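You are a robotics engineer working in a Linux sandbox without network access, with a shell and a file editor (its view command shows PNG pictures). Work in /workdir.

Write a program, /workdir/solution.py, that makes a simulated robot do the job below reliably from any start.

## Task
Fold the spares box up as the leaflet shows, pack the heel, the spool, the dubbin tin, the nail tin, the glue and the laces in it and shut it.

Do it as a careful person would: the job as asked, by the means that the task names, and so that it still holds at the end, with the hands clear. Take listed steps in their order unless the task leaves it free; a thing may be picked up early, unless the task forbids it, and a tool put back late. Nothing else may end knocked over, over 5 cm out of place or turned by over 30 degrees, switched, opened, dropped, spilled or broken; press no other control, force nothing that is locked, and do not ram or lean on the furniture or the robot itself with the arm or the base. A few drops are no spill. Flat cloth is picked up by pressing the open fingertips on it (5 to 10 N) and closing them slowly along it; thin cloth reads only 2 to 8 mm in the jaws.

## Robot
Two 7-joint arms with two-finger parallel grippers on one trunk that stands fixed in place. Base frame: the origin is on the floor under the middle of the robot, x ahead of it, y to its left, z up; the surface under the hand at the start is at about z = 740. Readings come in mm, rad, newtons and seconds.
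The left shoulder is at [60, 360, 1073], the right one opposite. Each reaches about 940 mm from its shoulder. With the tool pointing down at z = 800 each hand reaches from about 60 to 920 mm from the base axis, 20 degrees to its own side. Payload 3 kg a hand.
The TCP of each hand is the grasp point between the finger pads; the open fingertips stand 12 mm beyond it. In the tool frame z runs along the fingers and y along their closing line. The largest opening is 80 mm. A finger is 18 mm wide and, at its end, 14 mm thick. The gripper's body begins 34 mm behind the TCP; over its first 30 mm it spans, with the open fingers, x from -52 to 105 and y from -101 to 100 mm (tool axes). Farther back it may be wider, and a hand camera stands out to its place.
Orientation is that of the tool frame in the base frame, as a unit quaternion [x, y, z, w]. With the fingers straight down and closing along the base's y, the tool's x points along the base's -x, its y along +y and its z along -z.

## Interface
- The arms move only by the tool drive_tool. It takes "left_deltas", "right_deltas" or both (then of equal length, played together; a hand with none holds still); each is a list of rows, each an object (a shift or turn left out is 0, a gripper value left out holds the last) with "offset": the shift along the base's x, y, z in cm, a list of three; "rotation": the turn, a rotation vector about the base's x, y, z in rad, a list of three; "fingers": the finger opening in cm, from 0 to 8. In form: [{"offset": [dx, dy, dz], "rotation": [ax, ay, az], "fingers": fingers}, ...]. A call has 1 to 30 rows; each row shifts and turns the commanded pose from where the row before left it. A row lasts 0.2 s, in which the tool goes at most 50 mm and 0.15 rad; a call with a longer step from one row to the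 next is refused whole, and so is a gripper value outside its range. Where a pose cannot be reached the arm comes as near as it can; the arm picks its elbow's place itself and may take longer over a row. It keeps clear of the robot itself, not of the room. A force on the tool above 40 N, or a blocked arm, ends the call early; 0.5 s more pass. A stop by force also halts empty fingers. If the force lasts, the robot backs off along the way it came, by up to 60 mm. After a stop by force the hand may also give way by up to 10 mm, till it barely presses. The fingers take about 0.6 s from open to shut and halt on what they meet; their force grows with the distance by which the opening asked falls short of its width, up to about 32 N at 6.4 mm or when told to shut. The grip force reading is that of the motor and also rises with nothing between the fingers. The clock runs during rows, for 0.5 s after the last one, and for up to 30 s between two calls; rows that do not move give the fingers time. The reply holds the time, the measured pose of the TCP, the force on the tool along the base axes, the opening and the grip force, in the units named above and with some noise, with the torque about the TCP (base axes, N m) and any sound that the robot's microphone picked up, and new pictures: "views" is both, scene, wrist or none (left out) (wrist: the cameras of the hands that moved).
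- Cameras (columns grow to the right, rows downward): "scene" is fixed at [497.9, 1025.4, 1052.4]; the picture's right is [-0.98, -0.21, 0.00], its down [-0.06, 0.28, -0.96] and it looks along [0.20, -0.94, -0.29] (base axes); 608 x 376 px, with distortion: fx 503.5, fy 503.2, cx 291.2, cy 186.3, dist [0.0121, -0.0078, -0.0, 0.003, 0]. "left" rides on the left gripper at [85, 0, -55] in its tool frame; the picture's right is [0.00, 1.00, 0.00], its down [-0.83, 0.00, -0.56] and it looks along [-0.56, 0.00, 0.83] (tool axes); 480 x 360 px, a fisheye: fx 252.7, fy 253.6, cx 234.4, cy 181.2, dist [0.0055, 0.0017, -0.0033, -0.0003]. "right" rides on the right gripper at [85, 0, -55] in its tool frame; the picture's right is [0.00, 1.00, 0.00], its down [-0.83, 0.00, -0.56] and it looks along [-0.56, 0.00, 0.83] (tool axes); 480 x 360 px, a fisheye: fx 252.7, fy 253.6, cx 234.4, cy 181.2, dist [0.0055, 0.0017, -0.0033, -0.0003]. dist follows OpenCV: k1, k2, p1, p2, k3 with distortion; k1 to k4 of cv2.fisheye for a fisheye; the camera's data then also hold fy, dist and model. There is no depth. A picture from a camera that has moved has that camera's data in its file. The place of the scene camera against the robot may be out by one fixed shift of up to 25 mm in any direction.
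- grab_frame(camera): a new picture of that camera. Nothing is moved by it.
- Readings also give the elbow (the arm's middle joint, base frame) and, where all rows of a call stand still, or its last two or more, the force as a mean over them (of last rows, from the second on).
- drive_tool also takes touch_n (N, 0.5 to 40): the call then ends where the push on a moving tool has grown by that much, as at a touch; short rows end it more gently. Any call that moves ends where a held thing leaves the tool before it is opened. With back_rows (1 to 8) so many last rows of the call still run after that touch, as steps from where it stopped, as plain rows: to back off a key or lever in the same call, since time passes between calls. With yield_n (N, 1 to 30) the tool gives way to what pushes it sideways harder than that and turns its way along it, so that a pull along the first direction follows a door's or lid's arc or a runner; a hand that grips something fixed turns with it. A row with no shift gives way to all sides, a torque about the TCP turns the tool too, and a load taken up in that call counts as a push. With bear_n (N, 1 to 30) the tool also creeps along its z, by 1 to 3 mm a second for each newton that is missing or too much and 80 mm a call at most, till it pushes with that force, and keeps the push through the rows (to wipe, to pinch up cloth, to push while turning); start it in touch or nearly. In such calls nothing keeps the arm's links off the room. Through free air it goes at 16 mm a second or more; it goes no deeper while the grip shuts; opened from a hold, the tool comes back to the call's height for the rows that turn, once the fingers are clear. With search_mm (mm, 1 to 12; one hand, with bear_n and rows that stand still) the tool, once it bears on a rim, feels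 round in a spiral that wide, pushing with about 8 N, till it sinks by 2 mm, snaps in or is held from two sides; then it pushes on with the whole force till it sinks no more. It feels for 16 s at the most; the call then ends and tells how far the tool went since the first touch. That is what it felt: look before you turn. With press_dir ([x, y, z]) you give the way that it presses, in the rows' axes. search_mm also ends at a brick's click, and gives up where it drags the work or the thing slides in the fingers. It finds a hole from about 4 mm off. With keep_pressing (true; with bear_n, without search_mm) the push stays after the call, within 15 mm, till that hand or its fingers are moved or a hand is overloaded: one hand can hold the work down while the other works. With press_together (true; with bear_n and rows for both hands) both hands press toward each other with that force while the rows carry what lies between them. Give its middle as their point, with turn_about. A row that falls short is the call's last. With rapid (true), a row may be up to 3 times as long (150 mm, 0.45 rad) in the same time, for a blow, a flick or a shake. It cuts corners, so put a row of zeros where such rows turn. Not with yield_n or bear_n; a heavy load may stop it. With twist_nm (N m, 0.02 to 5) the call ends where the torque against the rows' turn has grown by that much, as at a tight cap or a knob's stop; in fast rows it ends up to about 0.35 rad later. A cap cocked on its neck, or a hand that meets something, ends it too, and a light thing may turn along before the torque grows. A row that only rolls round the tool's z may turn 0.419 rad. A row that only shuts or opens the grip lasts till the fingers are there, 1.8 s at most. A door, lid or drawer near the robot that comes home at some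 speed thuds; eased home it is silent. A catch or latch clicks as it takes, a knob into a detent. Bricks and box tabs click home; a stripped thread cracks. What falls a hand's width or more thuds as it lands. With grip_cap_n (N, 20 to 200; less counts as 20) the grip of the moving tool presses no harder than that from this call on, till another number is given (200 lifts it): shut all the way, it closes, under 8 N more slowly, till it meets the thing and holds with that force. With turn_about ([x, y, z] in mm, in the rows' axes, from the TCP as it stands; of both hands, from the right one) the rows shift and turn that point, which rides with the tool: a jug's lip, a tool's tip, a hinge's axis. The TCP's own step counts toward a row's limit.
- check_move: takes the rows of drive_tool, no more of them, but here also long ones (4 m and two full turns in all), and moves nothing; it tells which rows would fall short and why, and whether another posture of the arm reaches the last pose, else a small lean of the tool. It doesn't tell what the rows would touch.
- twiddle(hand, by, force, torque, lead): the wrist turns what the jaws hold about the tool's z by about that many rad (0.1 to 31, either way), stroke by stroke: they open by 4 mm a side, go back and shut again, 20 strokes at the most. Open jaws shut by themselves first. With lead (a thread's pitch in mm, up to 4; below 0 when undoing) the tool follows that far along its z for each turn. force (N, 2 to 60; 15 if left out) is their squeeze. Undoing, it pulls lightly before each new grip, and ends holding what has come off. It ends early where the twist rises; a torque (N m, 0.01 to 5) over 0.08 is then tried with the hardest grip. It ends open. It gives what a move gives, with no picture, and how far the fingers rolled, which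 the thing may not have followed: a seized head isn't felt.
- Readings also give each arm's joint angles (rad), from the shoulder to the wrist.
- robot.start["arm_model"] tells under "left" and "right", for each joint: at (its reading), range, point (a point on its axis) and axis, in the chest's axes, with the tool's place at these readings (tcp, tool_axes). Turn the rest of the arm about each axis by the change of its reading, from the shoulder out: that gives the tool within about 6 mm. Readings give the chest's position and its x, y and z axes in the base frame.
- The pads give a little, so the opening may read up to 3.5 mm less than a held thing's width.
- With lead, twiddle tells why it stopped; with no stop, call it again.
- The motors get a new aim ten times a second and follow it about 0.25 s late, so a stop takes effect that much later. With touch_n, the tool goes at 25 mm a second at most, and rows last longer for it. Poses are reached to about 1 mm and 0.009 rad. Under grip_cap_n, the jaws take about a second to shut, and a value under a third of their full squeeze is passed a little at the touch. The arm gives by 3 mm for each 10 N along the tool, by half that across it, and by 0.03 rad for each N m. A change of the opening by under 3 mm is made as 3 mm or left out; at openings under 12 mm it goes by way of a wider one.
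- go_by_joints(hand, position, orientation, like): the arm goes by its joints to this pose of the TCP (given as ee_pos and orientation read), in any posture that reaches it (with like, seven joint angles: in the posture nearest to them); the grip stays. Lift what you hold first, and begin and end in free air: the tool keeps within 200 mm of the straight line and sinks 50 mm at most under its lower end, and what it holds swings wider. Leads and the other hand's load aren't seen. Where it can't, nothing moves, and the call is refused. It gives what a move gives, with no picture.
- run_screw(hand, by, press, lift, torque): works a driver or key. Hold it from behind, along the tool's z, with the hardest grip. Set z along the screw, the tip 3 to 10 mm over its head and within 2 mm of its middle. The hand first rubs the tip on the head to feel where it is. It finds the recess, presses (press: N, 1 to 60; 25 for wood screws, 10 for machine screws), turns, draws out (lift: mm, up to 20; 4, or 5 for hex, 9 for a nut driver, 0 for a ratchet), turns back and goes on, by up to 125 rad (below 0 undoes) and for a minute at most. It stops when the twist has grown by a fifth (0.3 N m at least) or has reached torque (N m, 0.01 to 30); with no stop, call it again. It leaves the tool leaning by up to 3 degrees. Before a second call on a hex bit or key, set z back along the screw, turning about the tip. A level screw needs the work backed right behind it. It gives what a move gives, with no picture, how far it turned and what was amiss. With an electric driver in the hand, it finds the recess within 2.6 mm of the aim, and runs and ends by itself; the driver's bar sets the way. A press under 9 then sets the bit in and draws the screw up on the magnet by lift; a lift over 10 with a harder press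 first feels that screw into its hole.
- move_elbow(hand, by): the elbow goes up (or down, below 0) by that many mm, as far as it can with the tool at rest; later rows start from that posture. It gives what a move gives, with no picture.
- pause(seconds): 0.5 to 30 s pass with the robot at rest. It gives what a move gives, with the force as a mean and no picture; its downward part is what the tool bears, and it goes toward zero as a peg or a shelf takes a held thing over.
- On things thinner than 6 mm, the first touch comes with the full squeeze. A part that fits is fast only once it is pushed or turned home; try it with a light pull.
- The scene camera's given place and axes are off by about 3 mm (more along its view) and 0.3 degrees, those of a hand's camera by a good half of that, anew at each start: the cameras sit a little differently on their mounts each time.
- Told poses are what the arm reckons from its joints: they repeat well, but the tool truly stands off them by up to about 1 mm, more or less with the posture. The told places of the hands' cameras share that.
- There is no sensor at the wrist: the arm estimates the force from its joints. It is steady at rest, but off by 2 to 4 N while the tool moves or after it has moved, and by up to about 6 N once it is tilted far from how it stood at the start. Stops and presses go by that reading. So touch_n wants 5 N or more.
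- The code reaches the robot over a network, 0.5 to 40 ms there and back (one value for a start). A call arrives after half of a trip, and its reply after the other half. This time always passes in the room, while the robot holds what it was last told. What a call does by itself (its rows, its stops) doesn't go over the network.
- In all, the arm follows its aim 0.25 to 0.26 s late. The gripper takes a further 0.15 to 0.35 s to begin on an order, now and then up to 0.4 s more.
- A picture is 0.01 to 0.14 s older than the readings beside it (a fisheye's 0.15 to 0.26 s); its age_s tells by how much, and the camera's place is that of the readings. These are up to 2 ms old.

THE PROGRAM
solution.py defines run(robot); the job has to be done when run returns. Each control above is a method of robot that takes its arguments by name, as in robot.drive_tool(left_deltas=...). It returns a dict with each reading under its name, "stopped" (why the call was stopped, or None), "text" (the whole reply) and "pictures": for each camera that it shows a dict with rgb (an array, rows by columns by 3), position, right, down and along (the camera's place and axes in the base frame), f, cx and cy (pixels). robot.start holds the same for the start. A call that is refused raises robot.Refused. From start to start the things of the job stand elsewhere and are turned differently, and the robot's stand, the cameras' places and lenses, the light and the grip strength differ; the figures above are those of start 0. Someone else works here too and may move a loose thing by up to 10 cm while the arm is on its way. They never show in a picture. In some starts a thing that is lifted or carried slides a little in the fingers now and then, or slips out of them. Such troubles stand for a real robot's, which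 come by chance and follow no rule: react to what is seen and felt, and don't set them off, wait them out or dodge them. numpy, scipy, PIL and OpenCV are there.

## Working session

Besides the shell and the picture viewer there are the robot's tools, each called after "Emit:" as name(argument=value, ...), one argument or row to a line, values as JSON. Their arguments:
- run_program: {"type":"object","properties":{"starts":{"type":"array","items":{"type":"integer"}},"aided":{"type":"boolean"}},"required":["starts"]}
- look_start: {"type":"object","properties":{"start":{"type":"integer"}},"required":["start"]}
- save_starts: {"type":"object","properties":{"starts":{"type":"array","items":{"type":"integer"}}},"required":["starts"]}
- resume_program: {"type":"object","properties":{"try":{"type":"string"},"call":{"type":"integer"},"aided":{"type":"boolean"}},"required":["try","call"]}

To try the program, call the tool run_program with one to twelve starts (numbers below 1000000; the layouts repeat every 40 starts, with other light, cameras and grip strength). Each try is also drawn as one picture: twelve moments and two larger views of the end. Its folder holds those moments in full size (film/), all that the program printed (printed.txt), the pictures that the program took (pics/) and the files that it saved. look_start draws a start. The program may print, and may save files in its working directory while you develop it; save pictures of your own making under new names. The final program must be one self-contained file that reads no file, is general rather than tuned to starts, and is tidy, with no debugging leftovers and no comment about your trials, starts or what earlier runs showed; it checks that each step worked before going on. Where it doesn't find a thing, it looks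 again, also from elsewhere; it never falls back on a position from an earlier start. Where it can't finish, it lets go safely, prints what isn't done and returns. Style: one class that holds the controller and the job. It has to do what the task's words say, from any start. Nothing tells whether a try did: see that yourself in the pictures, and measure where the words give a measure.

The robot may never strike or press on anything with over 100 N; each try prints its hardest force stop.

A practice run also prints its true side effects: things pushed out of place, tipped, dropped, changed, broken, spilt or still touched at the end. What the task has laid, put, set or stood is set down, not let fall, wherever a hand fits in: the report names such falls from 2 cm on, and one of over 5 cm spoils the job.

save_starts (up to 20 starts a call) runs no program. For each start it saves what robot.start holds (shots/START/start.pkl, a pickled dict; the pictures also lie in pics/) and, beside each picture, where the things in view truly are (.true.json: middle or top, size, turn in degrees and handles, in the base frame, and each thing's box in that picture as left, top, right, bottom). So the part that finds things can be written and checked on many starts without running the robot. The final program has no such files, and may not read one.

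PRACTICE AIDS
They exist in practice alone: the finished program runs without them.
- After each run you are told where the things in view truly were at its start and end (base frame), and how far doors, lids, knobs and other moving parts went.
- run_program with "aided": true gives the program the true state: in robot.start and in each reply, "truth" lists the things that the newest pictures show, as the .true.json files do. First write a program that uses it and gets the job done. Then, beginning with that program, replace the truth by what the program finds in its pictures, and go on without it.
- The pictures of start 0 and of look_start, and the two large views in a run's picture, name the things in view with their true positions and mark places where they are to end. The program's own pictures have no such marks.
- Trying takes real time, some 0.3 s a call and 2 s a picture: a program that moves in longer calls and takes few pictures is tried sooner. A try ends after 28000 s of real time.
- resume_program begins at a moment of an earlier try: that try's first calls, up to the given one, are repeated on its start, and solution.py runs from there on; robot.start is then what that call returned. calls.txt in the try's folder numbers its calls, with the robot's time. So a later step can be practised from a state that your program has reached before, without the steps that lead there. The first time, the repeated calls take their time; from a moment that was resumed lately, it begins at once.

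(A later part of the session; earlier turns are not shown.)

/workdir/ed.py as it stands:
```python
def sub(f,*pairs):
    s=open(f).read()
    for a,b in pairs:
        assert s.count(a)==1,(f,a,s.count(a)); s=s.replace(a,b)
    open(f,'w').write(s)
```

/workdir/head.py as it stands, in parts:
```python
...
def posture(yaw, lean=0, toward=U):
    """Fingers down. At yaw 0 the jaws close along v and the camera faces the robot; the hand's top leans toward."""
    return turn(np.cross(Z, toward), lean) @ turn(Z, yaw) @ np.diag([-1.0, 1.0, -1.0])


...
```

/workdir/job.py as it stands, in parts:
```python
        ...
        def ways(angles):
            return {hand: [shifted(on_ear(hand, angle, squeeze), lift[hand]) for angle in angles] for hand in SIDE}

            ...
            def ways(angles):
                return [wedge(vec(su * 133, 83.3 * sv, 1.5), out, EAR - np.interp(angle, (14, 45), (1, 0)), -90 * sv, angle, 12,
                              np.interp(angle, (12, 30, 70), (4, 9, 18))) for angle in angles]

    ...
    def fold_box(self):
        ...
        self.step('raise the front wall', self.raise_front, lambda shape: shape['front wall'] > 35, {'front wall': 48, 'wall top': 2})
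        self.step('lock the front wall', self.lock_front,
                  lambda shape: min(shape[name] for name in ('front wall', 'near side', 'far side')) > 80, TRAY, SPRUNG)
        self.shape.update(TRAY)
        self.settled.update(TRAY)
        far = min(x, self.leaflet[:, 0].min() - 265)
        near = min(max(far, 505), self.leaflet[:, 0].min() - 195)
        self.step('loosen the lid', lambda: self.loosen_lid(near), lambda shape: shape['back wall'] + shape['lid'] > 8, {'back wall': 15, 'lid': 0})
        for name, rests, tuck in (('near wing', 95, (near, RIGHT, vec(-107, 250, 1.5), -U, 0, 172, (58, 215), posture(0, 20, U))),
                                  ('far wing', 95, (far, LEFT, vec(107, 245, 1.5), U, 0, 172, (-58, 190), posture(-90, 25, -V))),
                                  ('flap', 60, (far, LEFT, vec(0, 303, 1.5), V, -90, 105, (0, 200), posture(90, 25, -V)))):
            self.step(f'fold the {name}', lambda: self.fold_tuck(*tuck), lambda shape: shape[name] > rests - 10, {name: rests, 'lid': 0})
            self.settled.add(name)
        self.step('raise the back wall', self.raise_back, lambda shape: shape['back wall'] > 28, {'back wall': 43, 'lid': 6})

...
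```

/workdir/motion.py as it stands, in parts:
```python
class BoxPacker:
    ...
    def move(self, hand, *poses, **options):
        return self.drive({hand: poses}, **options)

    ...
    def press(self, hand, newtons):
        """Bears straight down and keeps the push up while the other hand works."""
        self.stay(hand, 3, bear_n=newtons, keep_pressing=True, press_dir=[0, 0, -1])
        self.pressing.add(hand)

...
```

```bash
cd /workdir && cat dbg.py build.sh sm.sh ed.py t12.py; cat kin.py | head -80; ls
```

```text
# ---- practice only ----
import sys, time, pickle, traceback
np.set_printoptions(precision=1, suppress=True, linewidth=200)
LOG = open('log.txt', 'w')
def print(*a): LOG.write(' '.join(str(x) for x in a) + '\n'); LOG.flush()
NAMES = {n: 'spares box ' + {'flap': 'lid flap'}.get(n, n.replace('near', 'left').replace('far', 'right').replace('wing', 'lid wing')) for n in CREASES}
def short(n): return ''.join(w[0] for w in n.split()).upper() + ('l' if n == 'flap' else '')
def fk(m, q):
    P = np.array(m['point'], float); A = np.array(m['axis'], float); t = np.array(m['tcp'], float); R = np.array(m['tool_axes'], float).T
    for i in range(7):
        r = Rotation.from_rotvec(A[i]/np.linalg.norm(A[i])*(q[i]-m['at'][i])).as_matrix(); o = P[i].copy()
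        P[i+1:] = (P[i+1:]-o) @ r.T + o; A[i+1:] = A[i+1:] @ r.T; t = r @ (t-o) + o; R = r @ R
    return P + (0, 0, 1073), A, t + (0, 0, 1073), R
def seg(a, b, c, d):
    s = np.linspace(0, 1, 15)[:, None]; X = a+(b-a)*s; Y = c+(d-c)*s
    return np.linalg.norm(X[:, None]-Y[None], axis=2).min()
def pts(m, q):
    P,A,t,R=fk(m,q); z=R[:,2]; x=R[:,0]; y=R[:,1]
    return dict(fore=(P[3],P[4]), j7=(t-z*250,t-z*110), w6=(P[4]-A[5]*60,P[4]+A[5]*60), l6=(P[4],t-z*207), bulge=(t-z*135+y*55,)*2, hand=(t-z*70-y*75,t-z*70+y*75), cam=(t-z*62+x*92,)*2)
RAD=dict(fore=60,j7=48,w6=55,l6=55,bulge=35,hand=35,cam=22)
def clear(M, r):
    key = [k for k in r if k.startswith('left_joint')][0][4:]
    a,b=pts(M['left'],r['left'+key]),pts(M['right'],r['right'+key])
    return sorted((round(seg(*a[i],*b[j])-RAD[i]-RAD[j]),i,j) for i in a for j in b)[:2], np.round(r['left'+key],2).tolist(), np.round(r['right'+key],2).tolist()
class Spy:
    def __init__(s, robot): s.r = robot; s.start = robot.start; s.Refused = robot.Refused; s.T = {}; s.n = 0; s.note(robot.start); s.last = robot.start; s.M = robot.start.get('arm_model') or __import__('json').load(open('/workdir/runs/043_start20/model.json'))
    def note(s, r):
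        for t in r.get('truth', []): s.T[t['name']] = dict(t, n=s.n)
        return r
    def grab_frame(s, **k): s.n += 1; return s.note(s.r.grab_frame(**k))
    def go_by_joints(s, **k):
        s.n += 1; r = s.r.go_by_joints(**k); TR.write('%d %.0f untwist:0 %s %s\n' % (s.n, r['time_s'], k['hand'], r['stopped'] or '')); JT.write('%d %s\n' % (s.n, clear(s.M, r))); return r
    def drive_tool(s, **k):
        s.n += 1; r = s.last = s.r.drive_tool(**k)
        f = sys._getframe(1)
        while f.f_code.co_name in ('drive', 'move', 'shift', 'stay', 'travel', 'press', 'release', 'carry', 'slide'): f = f.f_back
        stop = r['stopped'] or ''
        TR.write('%d %.0f %s:%d %s %s %s\n' % (s.n, r['time_s'], f.f_code.co_name, f.f_lineno, ' | '.join('%s %s F%s w%.1f' % (h[0], s.job.to_box((np.array(r[h + '_ee_pos']), np.eye(3)))[0], (s.job.axes.T @ r[h + '_ft_force']).round(), r[h + '_width']) for h in SIDE if h + '_deltas' in k), stop[:60], r.get('heard') or '')); TR.flush()
        c = clear(s.M, r); JT.write('%d %s\n' % (s.n, c)); JT.flush()
        if stop and 'as was asked' not in stop: print('  STOP call', s.n, f.f_code.co_name, stop[:120])
        if r.get('heard'): print('  heard', r['heard'], f.f_code.co_name)
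        return r
TR = open('trace.txt', 'w'); JT = open('joints.txt', 'w')
class Debug(BoxPacker):
    def develop(s, hand, reply):
        p = BoxPacker.develop(s, hand, reply); p['n'] = s.robot.n
        with open('pics.pkl', 'ab') as f: pickle.dump((s.robot.n, hand, s.reading[hand + '_width'], reply['pictures'][hand], dict(s.robot.T), sys._getframe(3).f_code.co_name), f)
        return p
    def save(s):
        pickle.dump({k: v for k, v in s.__dict__.items() if k not in ('robot', 'reading', 'clutter')}, open('state_%03d.pkl' % s.robot.n, 'wb'))
    def adopt(s, shape, misses):
        ok = BoxPacker.adopt(s, shape, misses); T = s.robot.T; b = T.get('spares box')
        txt = ' '.join('%s=%.0f' % (short(n), shape[n]) + ('(%.0f)' % T[NAMES[n]]['now'] if T.get(NAMES[n], {'n': -9})['n'] >= s.robot.n - 1 else '') for n in CREASES if abs(shape[n]) > 4 or abs(T.get(NAMES[n], {}).get('now', 0)) > 4)
        print('%d %.0fs' % (s.robot.n, s.reading['time_s']), 'box' if ok else 'REJECT', '%.0f %.0f %.1f' % (shape['x'], shape['y'], shape['yaw']), 'err %.1f %.1f %.1f' % (shape['x'] - b['centre'][0], shape['y'] - b['centre'][1], shape['yaw'] - b['yaw']) if b else '', 'n%d m%.2f' % (len(misses), np.median(abs(misses))), txt)
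        s.save(); return ok
    def map_table(s, *a):
        BoxPacker.map_table(s, *a); l = s.robot.T.get('leaflet')
        print('edge', s.table_edge, 'leaflet', s.leaflet[:, 0].min(), l and (l['centre'][0] - 96, l['yaw']), 'mount', s.mount[LEFT], s.mount[RIGHT])
    def missed(s, hand):
        m = BoxPacker.missed(s, hand)
        if m > 4 and not s.reading['stopped'] and sys._getframe(1).f_locals.get('options', {}).get('bear_n') is None:
            d = [{'offset': list((s.aim[hand][0] - s.measured(hand)[0]) / 10), 'rotation': list(Rotation.from_matrix(s.aim[hand][1] @ s.measured(hand)[1].T).as_rotvec())}]
            s.robot.n += 1; why = s.robot.r.check_move(**{hand + '_deltas': d})['text'][:140].replace('\n', ' ')
            print('  MISS call', s.robot.n - 1, hand, '%.0f' % m, why)
        return m
    def find(s, name, picture):
        r = BoxPacker.find(s, name, picture); s.shares = getattr(s, 'shares', []) + ['%.2f' % r[0]]; return r
    def spot(s, name, pictures):
        s.shares = []; ok = BoxPacker.spot(s, name, pictures); t = s.robot.T.get(name)
        print('  %d spot' % s.robot.n, name, *s.shares, s.places[name][0][:2] if ok else 'NONE', ('err %s %.0f' % (s.places[name][0][:2] - t['centre'][:2], (s.places[name][1] - t['yaw'] + 90) % 180 - 90) if ok else t['centre']) if t else '')
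        return ok
    def step(s, what, *a):
        print('STEP', what, s.robot.n); return BoxPacker.step(s, what, *a)
    def withdraw(s):
        print('  withdraw', s.robot.n, repr(sys.exc_info()[1])[:110]); BoxPacker.withdraw(s)
def run(robot):
    spy = Spy(robot); job = spy.job = Debug(spy)
    try: job.run()
    except Exception: print(traceback.format_exc())
    print('END %.0fs cpu %.0fs' % (job.reading['time_s'], time.process_time()))
#!/bin/sh
# build.sh [extra.py ...] : solution.py = parts (+ practice files)
cat head.py motion.py vision.py job.py "$@" > solution.py && python3 -m py_compile solution.py && wc -l solution.py
#!/bin/sh
# sm.sh run : what went off plan in each start
for d in runs/$1_*; do echo "== $d"; python3 - $d <<'P'
import sys,re
L=open(sys.argv[1]+'/log.txt').read().split('\n'); last=None; out=[]
for i,l in enumerate(L):
    if l.startswith('STEP'): last=l
    m=re.search(r'err (\S+) (\S+) (\S+) n',l)
    s=re.search(r'spot.*err \[\s*(\S+)\s+(\S+?)\s*\]',l)
    bad=(l and not l.startswith(('STEP','edge','  heard click','The box is','END')) and not m and not s) or 'REJECT' in l or (m and max(abs(float(x)) for x in m.groups())>3) or (s and not l.startswith('  6 ') and max(abs(float(x)) for x in s.groups())>5)
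    if m and i+1<len(L) and not L[i+1].startswith(('STEP','edge','The box')) and 'spot' not in L[i+1]: bad=True
    if bad:
        if last: out.append(last); last=None
        out.append(l[:170])
    if l.startswith(('edge',)): out.append(l[:22])
    if l.startswith(('The box is','END')): out.append(l)
print('\n'.join(out[:28]+out[28:][-3:]))
P
done; date
def sub(f,*pairs):
    s=open(f).read()
    for a,b in pairs:
        assert s.count(a)==1,(f,a,s.count(a)); s=s.replace(a,b)
    open(f,'w').write(s)
# close-up spare fits on logged pictures: t12.py name [draw]
exec(open('off.py').read())
from PIL import Image
name=sys.argv[1]; tiles=[]; rows=[]
for d in sorted(glob.glob('runs/05[67]*')+glob.glob('runs/06*')):
    try: recs=records(d)
    except Exception: continue
    k=0
    for r in recs:
        t=r[4].get(name)
        if r[1]!='right' or not t or t['n']!=r[0]: continue
        c=np.array(t['centre']); cam=np.array(r[3]['position'])
        if np.linalg.norm(c[:2]-cam[:2]-(0,85))>(110 if c[0]>780 else 40) or cam[2]>1000: continue
        if job_of(d).table_edge is None: continue
        k+=1
        if k>3: break
        b=job_of(d); p=dev(b,r); share,place,yaw=b.find(name,p)
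        e=place[:2]-c[:2] if place is not None else np.array([99,99.]); ey=(yaw-t['yaw']+180)%360-180
        rows.append((share,*e,ey)); bad=share>0.12 or np.abs(e).max()>3
        if bad:
            print(d[5:],r[0],'%.2f'%share,e,'%.0f'%ey,c)
            v=b.level_view(p); i,j=np.round(cell_of(c)).astype(int)[::-1]; sl=np.s_[i-25:i+25,j-25:j+25]
            g=lambda a,s,o=128:np.clip(a[sl][::-1,::-1]*s+o,0,255).astype(np.uint8)
            tiles.append(np.vstack([g(v['light']-v['usual light'],128,170),g(v['warm'],300),g(v['tint'],900),g(b.likeness(name,v),100,0)]))
rows=np.array(rows); print(len(rows),'share med/max',np.median(rows[:,0]).round(2),rows[:,0].max().round(2),'err med',np.median(rows[:,1:3],0),'max',np.abs(rows[:,1:3]).max(0),'yaw>20',(np.abs(rows[:,3])>20).sum())
if tiles: Image.fromarray(np.hstack(tiles[:12])).resize((100*len(tiles[:12]),400),0).save('/tmp/a.png')
# offline stand-in for the arms: least-norm differential IK, clearance model, leaflet margin (no physics)
import sys, json, pickle, numpy as np
src = sys.argv[2] if len(sys.argv) > 2 else '.'
exec(''.join(open(f'{src}/{f}.py').read() for f in ('head', 'motion', 'vision', 'job')))
import arm
np.set_printoptions(precision=2, suppress=True, linewidth=200)
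RANGE = np.array(arm.M['left']['range'])
PULL = 0.01; REST = {h: np.array([0, 0, 0, 2.2, 0, 0.9, 0]) for h in SIDE}
def ik(h, q, p, a, its=8):
    for it in range(its):
        P, A, t, R = arm.fk(h, q)
        e = np.r_[(p - t) / 1000, Rotation.from_matrix(a @ R.T).as_rotvec()]
        if np.abs(e).max() < 2e-4: break
        J = np.vstack([np.cross(A, t - P).T / 1000, A.T]); free = np.ones(7)
        for _ in range(3):
            Jf = J * free; d = Jf.T @ np.linalg.solve(Jf @ Jf.T + 1e-5 * np.eye(6), e)
            if PULL and _ == 0 and its: n = PULL * (REST[h] - q) * (it == 0); d = d + n - Jf.T @ np.linalg.solve(Jf @ Jf.T + 1e-5 * np.eye(6), Jf @ n)
            d *= min(1, 0.3 / (np.abs(d).max() + 1e-9))
            bad = (q + d < RANGE[:, 0]) | (q + d > RANGE[:, 1])
            if not bad.any(): break
            free[bad] = 0
        q = np.clip(q + d, *RANGE.T)
    return q, np.linalg.norm(arm.fk(h, q)[2] - p)
class Mock:
    Refused = KeyError
    def __init__(s):
        s.q = {LEFT: np.array([0.086, 0.047, -0.024, 2.185, 0.002, 0.911, 0.059]), RIGHT: np.array([0.25, -0.206, 0.119, 2.492, 0.031, 0.853, 0.346])}
        s.p = {h: arm.fk(h, s.q[h])[2:] for h in SIDE}; s.w = {LEFT: 80, RIGHT: 80}; s.log = {}; s.start = s.reply(); s.what = ''; s.calls = []
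    def reply(s):
        r = {'stopped': None, 'heard': 'click'}
        for h in SIDE: r.update({h + '_ee_pos': s.p[h][0], h + '_orientation': Rotation.from_matrix(s.p[h][1]).as_quat(), h + '_ft_force': np.zeros(3), h + '_width': max(s.w[h], 9), h + '_joint angles': list(s.q[h])})
        return r
    def go_by_joints(s, hand, position, orientation, like):
        q = np.array(like, float)
        for _ in range(6): q, _ = ik(hand, q, *s.p[hand])
        s.q[hand] = q; return s.reply()
    def grab_frame(s, **k): pass
    def note(s, key, value, extra=''):
        f = sys._getframe(2)
        while f.f_code.co_name in ('drive', 'move', 'shift', 'stay', 'travel', 'press', 'release', 'carry'): f = f.f_back
        d = s.log.setdefault(s.what, {})
        if value < d.get(key, (1e9,))[0]: d[key] = value, '%s:%d %s' % (f.f_code.co_name, f.f_lineno, extra)
    def drive_tool(s, **k):
        hands = [h for h in SIDE if h + '_deltas' in k]
        for rows in zip(*(k[h + '_deltas'] for h in hands)):
            for h, d in zip(hands, rows):
                s.p[h] = s.p[h][0] + 10 * np.array(d['offset']), Rotation.from_rotvec(d['rotation']).as_matrix() @ s.p[h][1]
                if 'fingers' in d: s.w[h] = d['fingers'] * 10
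                s.q[h], off = ik(h, s.q[h], *s.p[h]); s.note('short', -off, h)
                m = np.minimum(s.q[h] - RANGE[:, 0], RANGE[:, 1] - s.q[h]); s.note('limit', 100 * m.min(), '%s q%d' % (h, m.argmin() + 1))
                hull = s.p[h][0] + np.vstack([HAND_HULL, [(9, 11, 12), (-9, 11, 12), (9, -11, 12), (-9, -11, 12)]]) @ s.p[h][1].T
                s.note('leaf', s.leaf - (hull[:, 0] - 0.5 * (hull[:, 2] - TABLE)).max(), h)
                P = arm.fk(h, s.q[h])[0]; s.note('wristx', P[4, 0], h)
            c = arm.clear(s.q[LEFT], s.q[RIGHT])[0]; s.note('clear', c[0], '%s-%s' % c[1:])
        s.calls.append((s.what, s.q[LEFT].copy(), s.q[RIGHT].copy()))
        return s.reply()
class M(BoxPacker):
    def locate(s, e, *a):
        s.robot.what = 'look'; s.shape.update(e); s.photograph_box(s.shape); s.adopt(s.shape, np.zeros(100))
        if VERBOSE: print('   L', s.robot.q[LEFT], 'R', s.robot.q[RIGHT])
    def develop(s, *a): pass
    def clear_work_area(s, *a): pass
    def clamp_ears(s, on, *a):
        s.travel({h: on(h, 0, 2) for h in SIDE}); return {h: 0 * Z for h in SIDE}, 2
    def step(s, what, action, done, expected, *a):
        s.robot.what = what
        if VERBOSE: print(what)
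        action(); s.locate(expected)
VERBOSE = len(sys.argv) > 3
if __name__ == '__main__':
  for edge, leaf, x in eval(sys.argv[1]):
    r = Mock(); r.leaf = leaf; b = M(r); b.table_edge = edge; b.leaflet = np.array([(leaf, 400), (leaf, 0)], np.float32); b.adopt(dict(dict.fromkeys(CREASES, 0.), x=x, y=200, yaw=0), np.zeros(100))
    b.fold_box(); b.step('shut', b.shut, 0, {})
    print('==', edge, leaf, b.origin)
    for what, d in r.log.items():
        out = ['%s %.0f %s' % (k, *v) for k, v in d.items() if v[0] < dict(short=-2, limit=10, leaf=35, wristx=260, clear=22)[k]]
        if out: print('  ', what.ljust(22), ' | '.join(out))
__pycache__
arm.py
build.sh
core.py
dbg.py
e1.py
e10.py
e11.py
e12.py
e13.py
e2.py
e8.py
e9.py
ed.py
head.py
job.py
jt.py
kin.py
last.sh
lay.py
lg.sh
lib.py
mk.sh
mock.py
motion.py
off.py
old
old60
pics
runs
sheet.py
shots
sm.sh
solution.py
start0
sv.py
t1.py
t10.py
t11.py
t12.py
t2.py
t3.py
t4.py
t5.py
t6.py
t7.py
t8.py
t9.py
topview.py
v
v1.py
vision.py
x1.py
x2.py
```

```bash
cd /workdir && mkdir -p old61 && cp head.py motion.py vision.py job.py dbg.py old61/ && grep -n "wing" old60/job.py | head; cat off.py; ls runs | tail -12; ./sm.sh 061 | cut -c1-140 | head -120
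```

```text
98:        """Runs an action again, after drawing the hands back, as long as it is cut short."""
204:                        for hand, way in ways([4]).items()}, pace=8, swing=0.03, rest=1)
285:                       pace=4, swing=0.04, rest=2)
304:            self.move(RIGHT, outer_finger(opening, lean), pace=1.5, swing=0.02, rest=1)
307:            self.move(RIGHT, outer_finger(self.opening(RIGHT) - 1, lean)[:2], pace=1.5, swing=0.03, rest=2)
310:        self.move(RIGHT, outer_finger(9, 0)[:2], swing=0.03, rest=2)
343:        self.move(RIGHT, tipped(7), tipped(14), swing=0.03, rest=2)
346:        self.move(RIGHT, tipped(7), tipped(0), swing=0.03, rest=2)
353:        """Puts the fingers under a wing or the flap of the floating lid, pins the lid and folds that tuck over to most."""
436:        for name, rests, tuck in (('near wing', 95, (RIGHT, vec(-107, 250, 1.5), -U, 0, 172, (40, 215), posture(0, 20, U))),
import pickle,glob,sys
exec(open('head.py').read()+open('motion.py').read()+open('vision.py').read()+open('job.py').read())
np.set_printoptions(precision=1,suppress=True,linewidth=200)
class R: pass
def records(d):
    out=[]
    with open(d+'/pics.pkl','rb') as f:
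        while True:
            try: out.append(pickle.load(f))
            except EOFError: return out
def job_of(d,n=None):
    fs=sorted(glob.glob(d+'/state_*.pkl')); f=[x for x in fs if n is None or int(x[-7:-4])<=n] or fs[:1]
    b=BoxPacker.__new__(BoxPacker); b.__dict__.update(pickle.load(open(f[-1],'rb'))); return b
def dev(b,rec):
    n,hand,w,pic,T=rec[:5]; b.reading={hand+'_width':w}
    p=b.develop(hand,{'pictures':{hand:pic}}); p['T']=T; p['n']=n; return p
def crop(b,p,c,r=50,k=3,z=0,key='rgb'):
    g=np.dstack([*np.meshgrid(np.arange(c[0]+r,c[0]-r,-1/k),np.arange(c[1]+r,c[1]-r,-1/k),indexing='ij'),np.full((2*r*k,2*r*k),TABLE+z)])
    return sample(p[key],b.pixels(p,g))
def topix(c,r,k,pts): return np.stack([(c[1]+r-pts[:,1])*k,(c[0]+r-pts[:,0])*k],1)
060_start20
060_start22
060_start34
060_start35
061_start0
061_start1
061_start11
061_start20
061_start22
061_start34
061_start35
061_start8
== runs/061_start0
edge 446.0 leaflet 844
  withdraw 24 RuntimeError('the nail tin was not between the fingers')
STEP lock the front wall 189
  STOP call 202 squeeze_front stopped in row 7 (right hand): the held thing left the tool; the commanded pose is now the measured one
STEP raise the back wall 282
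  297 spot heel 0.05 [838.9 -34.2] err [-0.1 -5.2] -89
  withdraw 301 RuntimeError('there is no room to put the heel aside')
  withdraw 311 RuntimeError('there is no room to put the heel aside')
  withdraw 321 RuntimeError('there is no room to put the heel aside')
Stopped: there is no room to put the heel aside. Not done: pack the heel, pack the glue, pack the laces, pack the dubbin tin, pack the nail 
  withdraw 331 RuntimeError('there is no room to put the heel aside')
END 682s cpu 9s
== runs/061_start1
edge 498.0 leaflet 953
  71 spot heel 0.29 NONE [612.0, -227.0, 748.0]
  75 spot heel 0.28 NONE [612.0, -227.0, 748.0]
  79 spot heel 0.28 NONE [612.0, -227.0, 748.0]
  81 spot heel 1.00 NONE [612.0, -227.0, 748.0]
  83 spot heel 1.00 NONE [612.0, -227.0, 748.0]
  87 spot heel 0.25 NONE [612.0, -227.0, 748.0]
  withdraw 87 RuntimeError("the heel can't be found")
  91 spot heel 0.27 NONE [612.0, -227.0, 748.0]
STEP lock the front wall 227
  MISS call 242 right 4 every row is in reach
  STOP call 249 squeeze_front stopped in row 7 (right hand): the force on the tool passed its limit at 42 N (the readings are from after the
STEP fold the far wing 288
304 596s box 558 -5 3.9 err 0.1 -0.1 -0.1 n196 m0.28 FW=90(90) WT=80(87) IW=99(92) BW=15 NW=95 NS=89 NFE=90(90) NBE=93 FW=7(43) FS=89 FFE=90
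318 632s box 550 -8 6.0 err 0.5 -0.5 0.0 n199 m0.30 FW=90(90) WT=80(87) IW=99(92) BW=15 NW=95 NS=89 NFE=90(90) NBE=93 FW=44(43) FS=89 FFE=90
332 669s box 531 -12 1.0 err 0.7 -0.1 0.0 n195 m0.29 FW=90(90) WT=80(87) IW=99(92) BW=14 NW=95 NS=89 NFE=90(90) NBE=93 FW=47(46) FS=89 FFE=9
352 712s box 555 -3 4.0 err 1.0 -0.1 0.0 n199 m0.27 FW=90(90) WT=80(86) IW=99(93) BW=13 NW=95 NS=89 NFE=90(90) NBE=93 FW=47(46) FS=89 FFE=90
366 747s box 545 -6 1.7 err 0.9 0.1 -0.3 n193 m0.28 FW=90(90) WT=80(86) IW=99(93) BW=12 NW=95 NS=89 NFE=90(90) NBE=93 FW=50(49) FS=89 FFE=90
Stopped: couldn't fold the far wing. Not done: fold the box, pack the heel, pack the glue, pack the laces, pack the dubbin tin, pack the nai
  withdraw 366 RuntimeError("couldn't fold the far wing")
END 747s cpu 11s
== runs/061_start11
edge 400.0 leaflet 818
STEP lock the front wall 168
  STOP call 181 squeeze_front stopped in row 3 (right hand): the held thing left the tool; the commanded pose is now the measured one
STEP fold the near wing 225
239 491s box 558 -4 -1.0 err 2.0 0.1 0.0 n211 m0.30 FW=90(90) WT=80(88) IW=99(92) BW=16 NW=-45(94) NS=89 NFE=90(90) NBE=93 FS=89 FFE=90(90) 
253 523s box 559 -4 -1.0 err 1.6 0.2 -0.0 n213 m0.29 FW=90(90) WT=80(88) IW=99(92) BW=16 NW=-56(102) NS=89 NFE=90(90) NBE=93 FS=89 FFE=90(90
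267 556s box 559 -4 -1.1 err 1.5 0.2 -0.1 n216 m0.32 FW=90(90) WT=80(88) IW=99(92) BW=16 NW=-58(103) NS=89 NFE=90(90) NBE=93 FS=89 FFE=90(90
282 592s box 560 -4 -1.1 err 1.9 -0.3 -0.1 n215 m0.35 FW=90(90) WT=80(88) IW=99(92) BW=16 NW=-58(104) NS=89 NFE=90(90) NBE=93 FS=89 FFE=90(9
296 625s box 560 -4 -1.0 err 1.4 -0.1 -0.0 n219 m0.30 FW=90(90) WT=80(88) IW=99(92) BW=16 NW=-58(104) NS=89 NFE=90(90) NBE=93 FS=89 FFE=90(9
Stopped: couldn't fold the near wing. Not done: fold the box, pack the heel, pack the glue, pack the laces, pack the dubbin tin, pack the na
  withdraw 296 RuntimeError("couldn't fold the near wing")
END 625s cpu 8s
== runs/061_start20
edge 498.0 leaflet 903
STEP lift the far ears 36
51 90s box 560 108 -0.2 err 0.2 0.6 -0.2 n232 m0.17 NFE=14 NBE=14 FFE=6 FBE=7
STEP lock the front wall 154
  STOP call 167 squeeze_front stopped in row 3 (right hand): the held thing left the tool; the commanded pose is now the measured one
  MISS call 190 right 14 every row is in reach
  MISS call 192 right 13 every row is in reach
STEP fold the far wing 227
243 520s box 559 -2 3.0 err 0.4 0.9 0.0 n185 m0.30 FW=90(90) WT=80(87) IW=99(92) BW=15 NW=94 NS=89 NFE=90(90) NBE=93 FW=10(43) FS=89 FFE=90(
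259 558s box 553 -4 4.7 err 0.5 1.0 -0.3 n189 m0.28 FW=90(90) WT=80(87) IW=99(92) BW=14 NW=94 NS=89 NFE=90(90) NBE=93 FW=43(43) FS=89 FFE=90
273 594s box 539 -8 0.6 err 0.5 0.4 0.6 n185 m0.26 FW=90(90) WT=80(87) IW=99(92) BW=12 NW=94 NS=89 NFE=90(90) NBE=93 FW=48(47) FS=89 FFE=90(
  STOP call 285 fold_tuck stopped in row 5 (right hand): the force on the tool passed its limit at 40 N (the readings are from after the sto
While trying to fold the far wing: stopped in row 5 (right hand): the force on the tool passed its limit at 40 N (the readings are from afte
  withdraw 285 RuntimeError('stopped in row 5 (right hand): the force on the tool passed its limit at 40 N (the readings are 
295 636s box 561 2 0.9 err 0.5 0.4 -0.1 n188 m0.30 FW=90(90) WT=80(86) IW=99(93) BW=14 NW=94(94) NS=89 NFE=90(90) NBE=93 FW=47 FS=89 FFE=90(
311 674s box 558 1 4.7 err 0.7 0.4 -0.3 n194 m0.31 FW=90(90) WT=80(86) IW=99(93) BW=13 NW=94 NS=89 NFE=90(90) NBE=93 FW=47(47) FS=89 FFE=90(
Stopped: couldn't fold the far wing. Not done: fold the box, pack the heel, pack the glue, pack the laces, pack the dubbin tin, pack the nai
  withdraw 311 RuntimeError("couldn't fold the far wing")
END 674s cpu 8s
== runs/061_start22
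edge 252.0 leaflet 678
  STOP call 14 park stopped in row 5 (right hand): the held thing left the tool; the commanded pose is now the measured one
  withdraw 14 RuntimeError('stopped in row 5 (right hand): the held thing left the tool; the commanded pose is now the measu
  STOP call 27 park stopped in row 4 (right hand): the held thing left the tool; the commanded pose is now the measured one
  withdraw 27 RuntimeError('stopped in row 4 (right hand): the held thing left the tool; the commanded pose is now the measu
STEP lift the near ears 63
77 125s box 438 114 -0.3 err 0.8 -0.2 -0.3 n230 m0.23 
STEP lock the front wall 199
  STOP call 212 squeeze_front stopped in row 5 (right hand): the held thing left the tool; the commanded pose is now the measured one
  STOP call 213 squeeze_front stopped in row 7 (right hand): the held thing left the tool; the commanded pose is now the measured one
STEP fold the near wing 258
272 555s box 487 -3 -0.3 err 1.0 0.3 -0.3 n209 m0.30 FW=90(90) WT=80(87) IW=99(92) BW=14 NW=-45(95) NS=89 NFE=90(90) NBE=93 FS=89 FFE=90(90)
STEP raise the back wall 322
  347 spot heel 0.22 NONE [414.0, 41.0, 751.0]
  349 spot heel 0.23 NONE [414.0, 41.0, 751.0]
  352 spot heel 0.17 [408.7  46. ] err [-5.3  5. ] 82
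  withdraw 398 RuntimeError('a finger landed on something beside the nail tin')
The box is folded, packed and shut.
END 896s cpu 11s
== runs/061_start34
edge 300.0 leaflet 756
  STOP call 27 set_down stopped in row 1 (right hand): the held thing left the tool; the commanded pose is now the measured one
  withdraw 27 RuntimeError('stopped in row 1 (right hand): the held thing left the tool; the commanded pose is now the measu
  33 spot dubbin tin 1.00 NONE [571.0, -254.0, 748.0]
STEP lift the near ears 77
93 147s box 493 254 27.2 err -1.0 0.5 0.2 n195 m0.14 
  MISS call 106 left 4 every row is in reach
110 183s box 517 113 -0.5 err -0.3 -1.0 0.5 n231 m0.22 
STEP lock the front wall 226
  STOP call 239 squeeze_front stopped in row 6 (right hand): the held thing left the tool; the commanded pose is now the measured one
  STOP call 240 squeeze_front stopped in row 6 (right hand): the held thing left the tool; the commanded pose is now the measured one
STEP raise the back wall 328
  353 spot heel 0.21 NONE [508.0, 41.0, 751.0]
  355 spot heel 0.20 NONE [508.0, 41.0, 751.0]
  357 spot heel 0.24 NONE [508.0, 41.0, 751.0]
  withdraw 379 RuntimeError('the laces was not between the fingers')
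The box is folded, packed and shut.
END 900s cpu 12s
== runs/061_start35
edge 498.0 leaflet 886
STEP lock the front wall 181
  MISS call 196 right 5 every row is in reach
  MISS call 224 right 6 every row is in reach
STEP fold the far wing 263
279 572s box 563 -3 3.4 err 0.6 -0.5 0.4 n207 m0.37 FW=90(90) WT=80(88) IW=99(91) BW=15 NW=95 NS=89 NFE=90(90) NBE=93 FW=14(43) FS=89 FFE=90
294 609s box 559 -4 5.8 err 0.5 -0.7 -0.2 n206 m0.32 FW=90(90) WT=80(88) IW=99(91) BW=14 NW=95 NS=89 NFE=90(90) NBE=93 FW=44(43) FS=89 FFE=9
  STOP call 301 fold_tuck stopped in row 9 (left hand): the force on the tool passed its limit at 40 N (the readings are from after the stop
While trying to fold the far wing: stopped in row 9 (left hand): the force on the tool passed its limit at 40 N (the readings are from after
  withdraw 301 RuntimeError('stopped in row 9 (left hand): the force on the tool passed its limit at 40 N (the readings are f
311 644s box 558 -4 10.3 err 1.5 -0.8 0.3 n195 m0.31 FW=90(90) WT=80(88) IW=99(91) BW=14 NW=95 NS=89 NFE=90(90) NBE=93 FW=44(43) FS=89 FFE=9
325 680s box 538 -6 6.5 err 1.0 -0.9 0.5 n198 m0.36 FW=90(90) WT=80(88) IW=99(91) BW=14 NW=95 NS=89 NFE=90(90) NBE=93 FW=45(43) FS=89 FFE=90
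```

```bash
cd /workdir && sed -n 352,372p old60/job.py; sed -n 432,441p old60/job.py; grep -n "fold_tuck" runs/061_start1/trace.txt | sed -n 14,30p | cut -c1-130;  grep -n "fold_tuck" runs/061_start8/trace.txt | sed -n 14,30p | cut -c1-130
```

```text
    def fold_tuck(self, hand, crease, out, yaw, most, spot, holder_axes):
        """Puts the fingers under a wing or the flap of the floating lid, pins the lid and folds that tuck over to most."""
        holder = LEFT if hand == RIGHT else RIGHT

        def ways(angles):
            return [wedge(crease, out, TUCK, yaw, angle, np.interp(angle, (40, 100), (25, 15)), np.interp(angle, (25, 70), (12, 14))) for angle in angles]

        under = flank(crease + out * (TUCK - 7) + 17 * sin(25) * Z, out, yaw, 25)
        self.travel({hand: shifted(under, out * 22 + 3 * Z)}, height=120, jaws=0)
        self.move(hand, under, pace=8)
        self.travel({holder: at(vec(*spot, 45), holder_axes)}, height=110, jaws=0)
        self.move(holder, at(vec(*spot, 6), holder_axes), pace=5)
        self.press(holder, 18)
        self.move(hand, *ways((30, 35, 40, 50, 60, 70, 78)), pace=5)
        self.move(hand, *ways(np.linspace(78, most, 8)[1:]), pace=9, rest=22)
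        self.move(hand, *ways(np.linspace(most, 70, 6)[1:]), pace=14)
        self.shift(hand, out * 15 + 70 * Z)
        self.release(holder)
        self.shift(holder, 70 * Z)

    def raise_back(self):
                  lambda shape: min(shape[name] for name in ('front wall', 'near side', 'far side')) > 80)
        self.shape.update(TRAY)
        self.settled.update(TRAY)
        self.step('loosen the lid', self.loosen_lid, {'back wall': 15, 'lid': 0}, lambda shape: shape['back wall'] + shape['lid'] > 8)
        for name, rests, tuck in (('near wing', 95, (RIGHT, vec(-107, 250, 1.5), -U, 0, 172, (40, 215), posture(0, 20, U))),
                                  ('far wing', 95, (LEFT, vec(107, 245, 1.5), U, 0, 172, (-40, 190), posture(-90, 25, -V))),
                                  ('flap', 60, (LEFT, vec(0, 303, 1.5), V, -90, 105, (0, 200), posture(90, 25, -V)))):
            self.step(f'fold the {name}', lambda: self.fold_tuck(*tuck), {name: rests, 'lid': 0}, lambda shape: shape[name] > rests - 10)
            self.settled.add(name)
        self.step('raise the back wall', self.raise_back, {'back wall': 43, 'lid': 6}, lambda shape: shape['back wall'] > 28)
241:291 571 fold_tuck:1106 r [-59.4 181.3  82.6] F[-1. -2.  2.] w0.0  
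242:292 572 fold_tuck:1106 r [-58.6 181.6  55.9] F[-2. -2.  2.] w0.0  
243:293 574 fold_tuck:1107 r [-59.  181.9  18.6] F[-1. -1.  6.] w0.0  
244:294 576 fold_tuck:1108 r [-59.1 182.1  17.9] F[-5. -4. 18.] w0.0  
245:295 578 fold_tuck:1109 l [128.1 246.1  41. ] F[6. 2. 1.] w0.0  
246:296 584 fold_tuck:1110 l [ 96.4 249.   21.4] F[20.  8.  2.] w0.0  
247:297 586 fold_tuck:1111 l [131.  244.9  38.8] F[-1. -2.  0.] w0.0  
248:298 587 fold_tuck:1112 l [145.8 244.5 108.2] F[-2. -0. -1.] w0.0  
249:299 588 fold_tuck:1113 r [-59.6 181.5  39.3] F[-1. -2.  2.] w0.0  
250:300 589 fold_tuck:1114 r [-59.3 181.2 109.1] F[-3. -1. -0.] w0.0  
253:305 600 fold_tuck:1104 l [178.2 244.5  20.1] F[-1.  0.  1.] w0.0  
254:306 601 fold_tuck:1105 l [155.6 244.5  16.2] F[ 0. -1.  1.] w0.0  
255:307 608 fold_tuck:1106 r [-58.  185.3  54.8] F[-1. -2.  2.] w0.0  
256:308 610 fold_tuck:1107 r [-57.6 185.3  17.4] F[-2. -1.  3.] w0.0  
257:309 611 fold_tuck:1108 r [-57.8 185.   16.5] F[-7. -5. 17.] w0.0  
258:310 614 fold_tuck:1109 l [125.3 245.4  40.6] F[ 3. -1.  1.] w0.0  
259:311 620 fold_tuck:1110 l [ 96.  250.2  22.6] F[22.  9.  4.] w0.0  
251:291 588 fold_tuck:1106 r [-59.  185.7  82.2] F[ 0. -1.  1.] w0.0  
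252:292 589 fold_tuck:1106 r [-58.7 185.3  55. ] F[ 1. -2.  0.] w0.0  
253:293 591 fold_tuck:1107 r [-58.6 186.1  21.1] F[-2. -4. 10.] w0.0  
254:294 592 fold_tuck:1108 r [-58.6 186.1  19.3] F[-4. -7. 19.] w0.0  
255:295 595 fold_tuck:1109 l [129.3 244.   40.4] F[ 3.  2. -2.] w0.0  
256:296 601 fold_tuck:1110 l [ 90.1 243.8  20.5] F[-1. -0.  6.] w0.0  
257:297 603 fold_tuck:1111 l [131.5 244.1  37.8] F[-1. -0. -0.] w0.0  
258:298 604 fold_tuck:1112 l [145.8 244.6 107.8] F[-1. -0. -1.] w0.0  
259:299 604 fold_tuck:1113 r [-59.  185.4  38. ] F[ 1. -2.  0.] w0.0  
260:300 605 fold_tuck:1114 r [-59.4 185.6 107.8] F[ 0. -3. -1.] w0.0  
263:305 615 fold_tuck:1104 l [  1.4 375.6  18.7] F[-3.  1.  1.] w0.0  
264:306 616 fold_tuck:1105 l [  1.3 353.6  15.6] F[-2.  1.  1.] w0.0  
265:307 619 fold_tuck:1106 r [  0.3 195.6  56.7] F[ 0. -2. -1.] w0.0  
266:308 621 fold_tuck:1107 r [  0.7 194.9  20.8] F[-0. -3.  9.] w0.0  
267:309 622 fold_tuck:1108 r [  0.7 195.1  19. ] F[-4. -6. 17.] w0.0  
268:310 625 fold_tuck:1109 l [  1.  324.3  40.2] F[-2.  3. -1.] w0.0  
269:311 631 fold_tuck:1110 l [  1.5 308.8  41.5] F[-1.  4.  4.] w0.0  
```

```bash
cd /workdir && python3 - <<'E'
from ed import sub
sub('job.py',("np.interp(angle, (25, 70), (12, 14))) for angle in angles]","np.interp(angle, (25, 70), (12, 11))) for angle in angles]"),
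("        self.press(holder, 18)\n        self.move(hand, *ways((30,","        self.press(holder, 22)\n        self.move(hand, *ways((30,"),
("(58, 215), posture(0, 20, U)","(40, 215), posture(0, 20, U)"),("(-58, 190), posture(-90, 25, -V)","(-36, 185), posture(-90, 25, -V)"))
E
time python3 kin.py "[(448,844,654),(252,676,475),(300,756,494),(498,890,690)]" . | cut -c1-200
```

```text
== 448 844 [583.   0. 740.]
   look                   limit 4 photograph:556 right q7 | clear 9 photograph:556 fore-j7
   lift the near ears     clear 0 peel_ears:942 hand-hand
   lift the far ears      clear 0 peel_ears:942 hand-hand
   raise the near side    clear 10 raise_side:981 w6-bulge
   lock the front wall    clear 8 roll_front:1037 j7-hand
   fold the near wing     clear 8 fold_tuck:1110 fore-j7
   fold the far wing      clear -2 fold_tuck:1110 hand-hand
== 252 676 [411.   0. 740.]
   look                   limit 0 photograph:556 left q4 | wristx 231 photograph:556 right
   lift the near ears     limit 0 peel_ears:943 left q4 | wristx 211 slide:903 left | clear -3 peel_ears:942 hand-hand
   lift the far ears      clear 0 peel_ears:942 hand-hand
   fold the front ears    leaf 30 fold_ears:958 right | wristx 215 fold_ears:959 right | clear -8 fold_ears:960 w6-w6
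   fold the back ears     limit 0 fold_ears:958 left q4 | leaf 30 fold_ears:958 left | wristx 218 fold_ears:961 left
   raise the far side     leaf 19 raise_side:980 left
   raise the near side    limit 5 raise_side:977 right q4 | wristx 176 raise_side:977 right | clear 15 raise_side:981 w6-bulge
   raise the front wall   clear 1 raise_front:1003 w6-cam
   lock the front wall    clear 8 roll_front:1037 j7-hand
   fold the near wing     limit 4 fold_tuck:1104 right q7 | wristx 240 fold_tuck:1104 right | clear -11 fold_tuck:1110 w6-w6
   fold the far wing      clear -2 fold_tuck:1110 hand-hand
== 300 756 [505.   0. 740.]
   look                   limit 0 photograph:556 right q7
   lift the near ears     limit 0 clamp_ears:64 left q4 | clear 0 peel_ears:942 hand-hand
   lift the far ears      clear 0 peel_ears:942 hand-hand
   fold the front ears    leaf 30 fold_ears:958 right
   fold the back ears     limit 10 fold_ears:958 left q4 | leaf 30 fold_ears:958 left | clear 20 fold_ears:960 w6-w6
   raise the far side     leaf 19 raise_side:980 left
   raise the near side    wristx 237 raise_side:980 right | clear 18 raise_side:981 fore-bulge
   lock the front wall    clear 8 roll_front:1037 j7-hand
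   fold the near wing     limit 6 fold_tuck:1104 right q7 | clear -9 fold_tuck:1110 w6-w6
   fold the far wing      limit 7 fold_tuck:1106 right q7 | leaf 24 fold_tuck:1104 left | clear -2 fold_tuck:1110 hand-hand
== 498 890 [633.   0. 740.]
   look                   limit 4 photograph:556 right q7 | clear 9 photograph:556 fore-j7
   lift the near ears     clear 0 peel_ears:942 hand-hand
   lift the far ears      clear 0 peel_ears:942 hand-hand
   raise the near side    clear 10 raise_side:981 w6-bulge
   lock the front wall    clear 8 roll_front:1037 j7-hand
   fold the near wing     clear 8 fold_tuck:1110 fore-j7
   fold the far wing      clear -2 fold_tuck:1110 hand-hand
real	0m17.625s
user	0m17.800s
sys	0m0.024s
```

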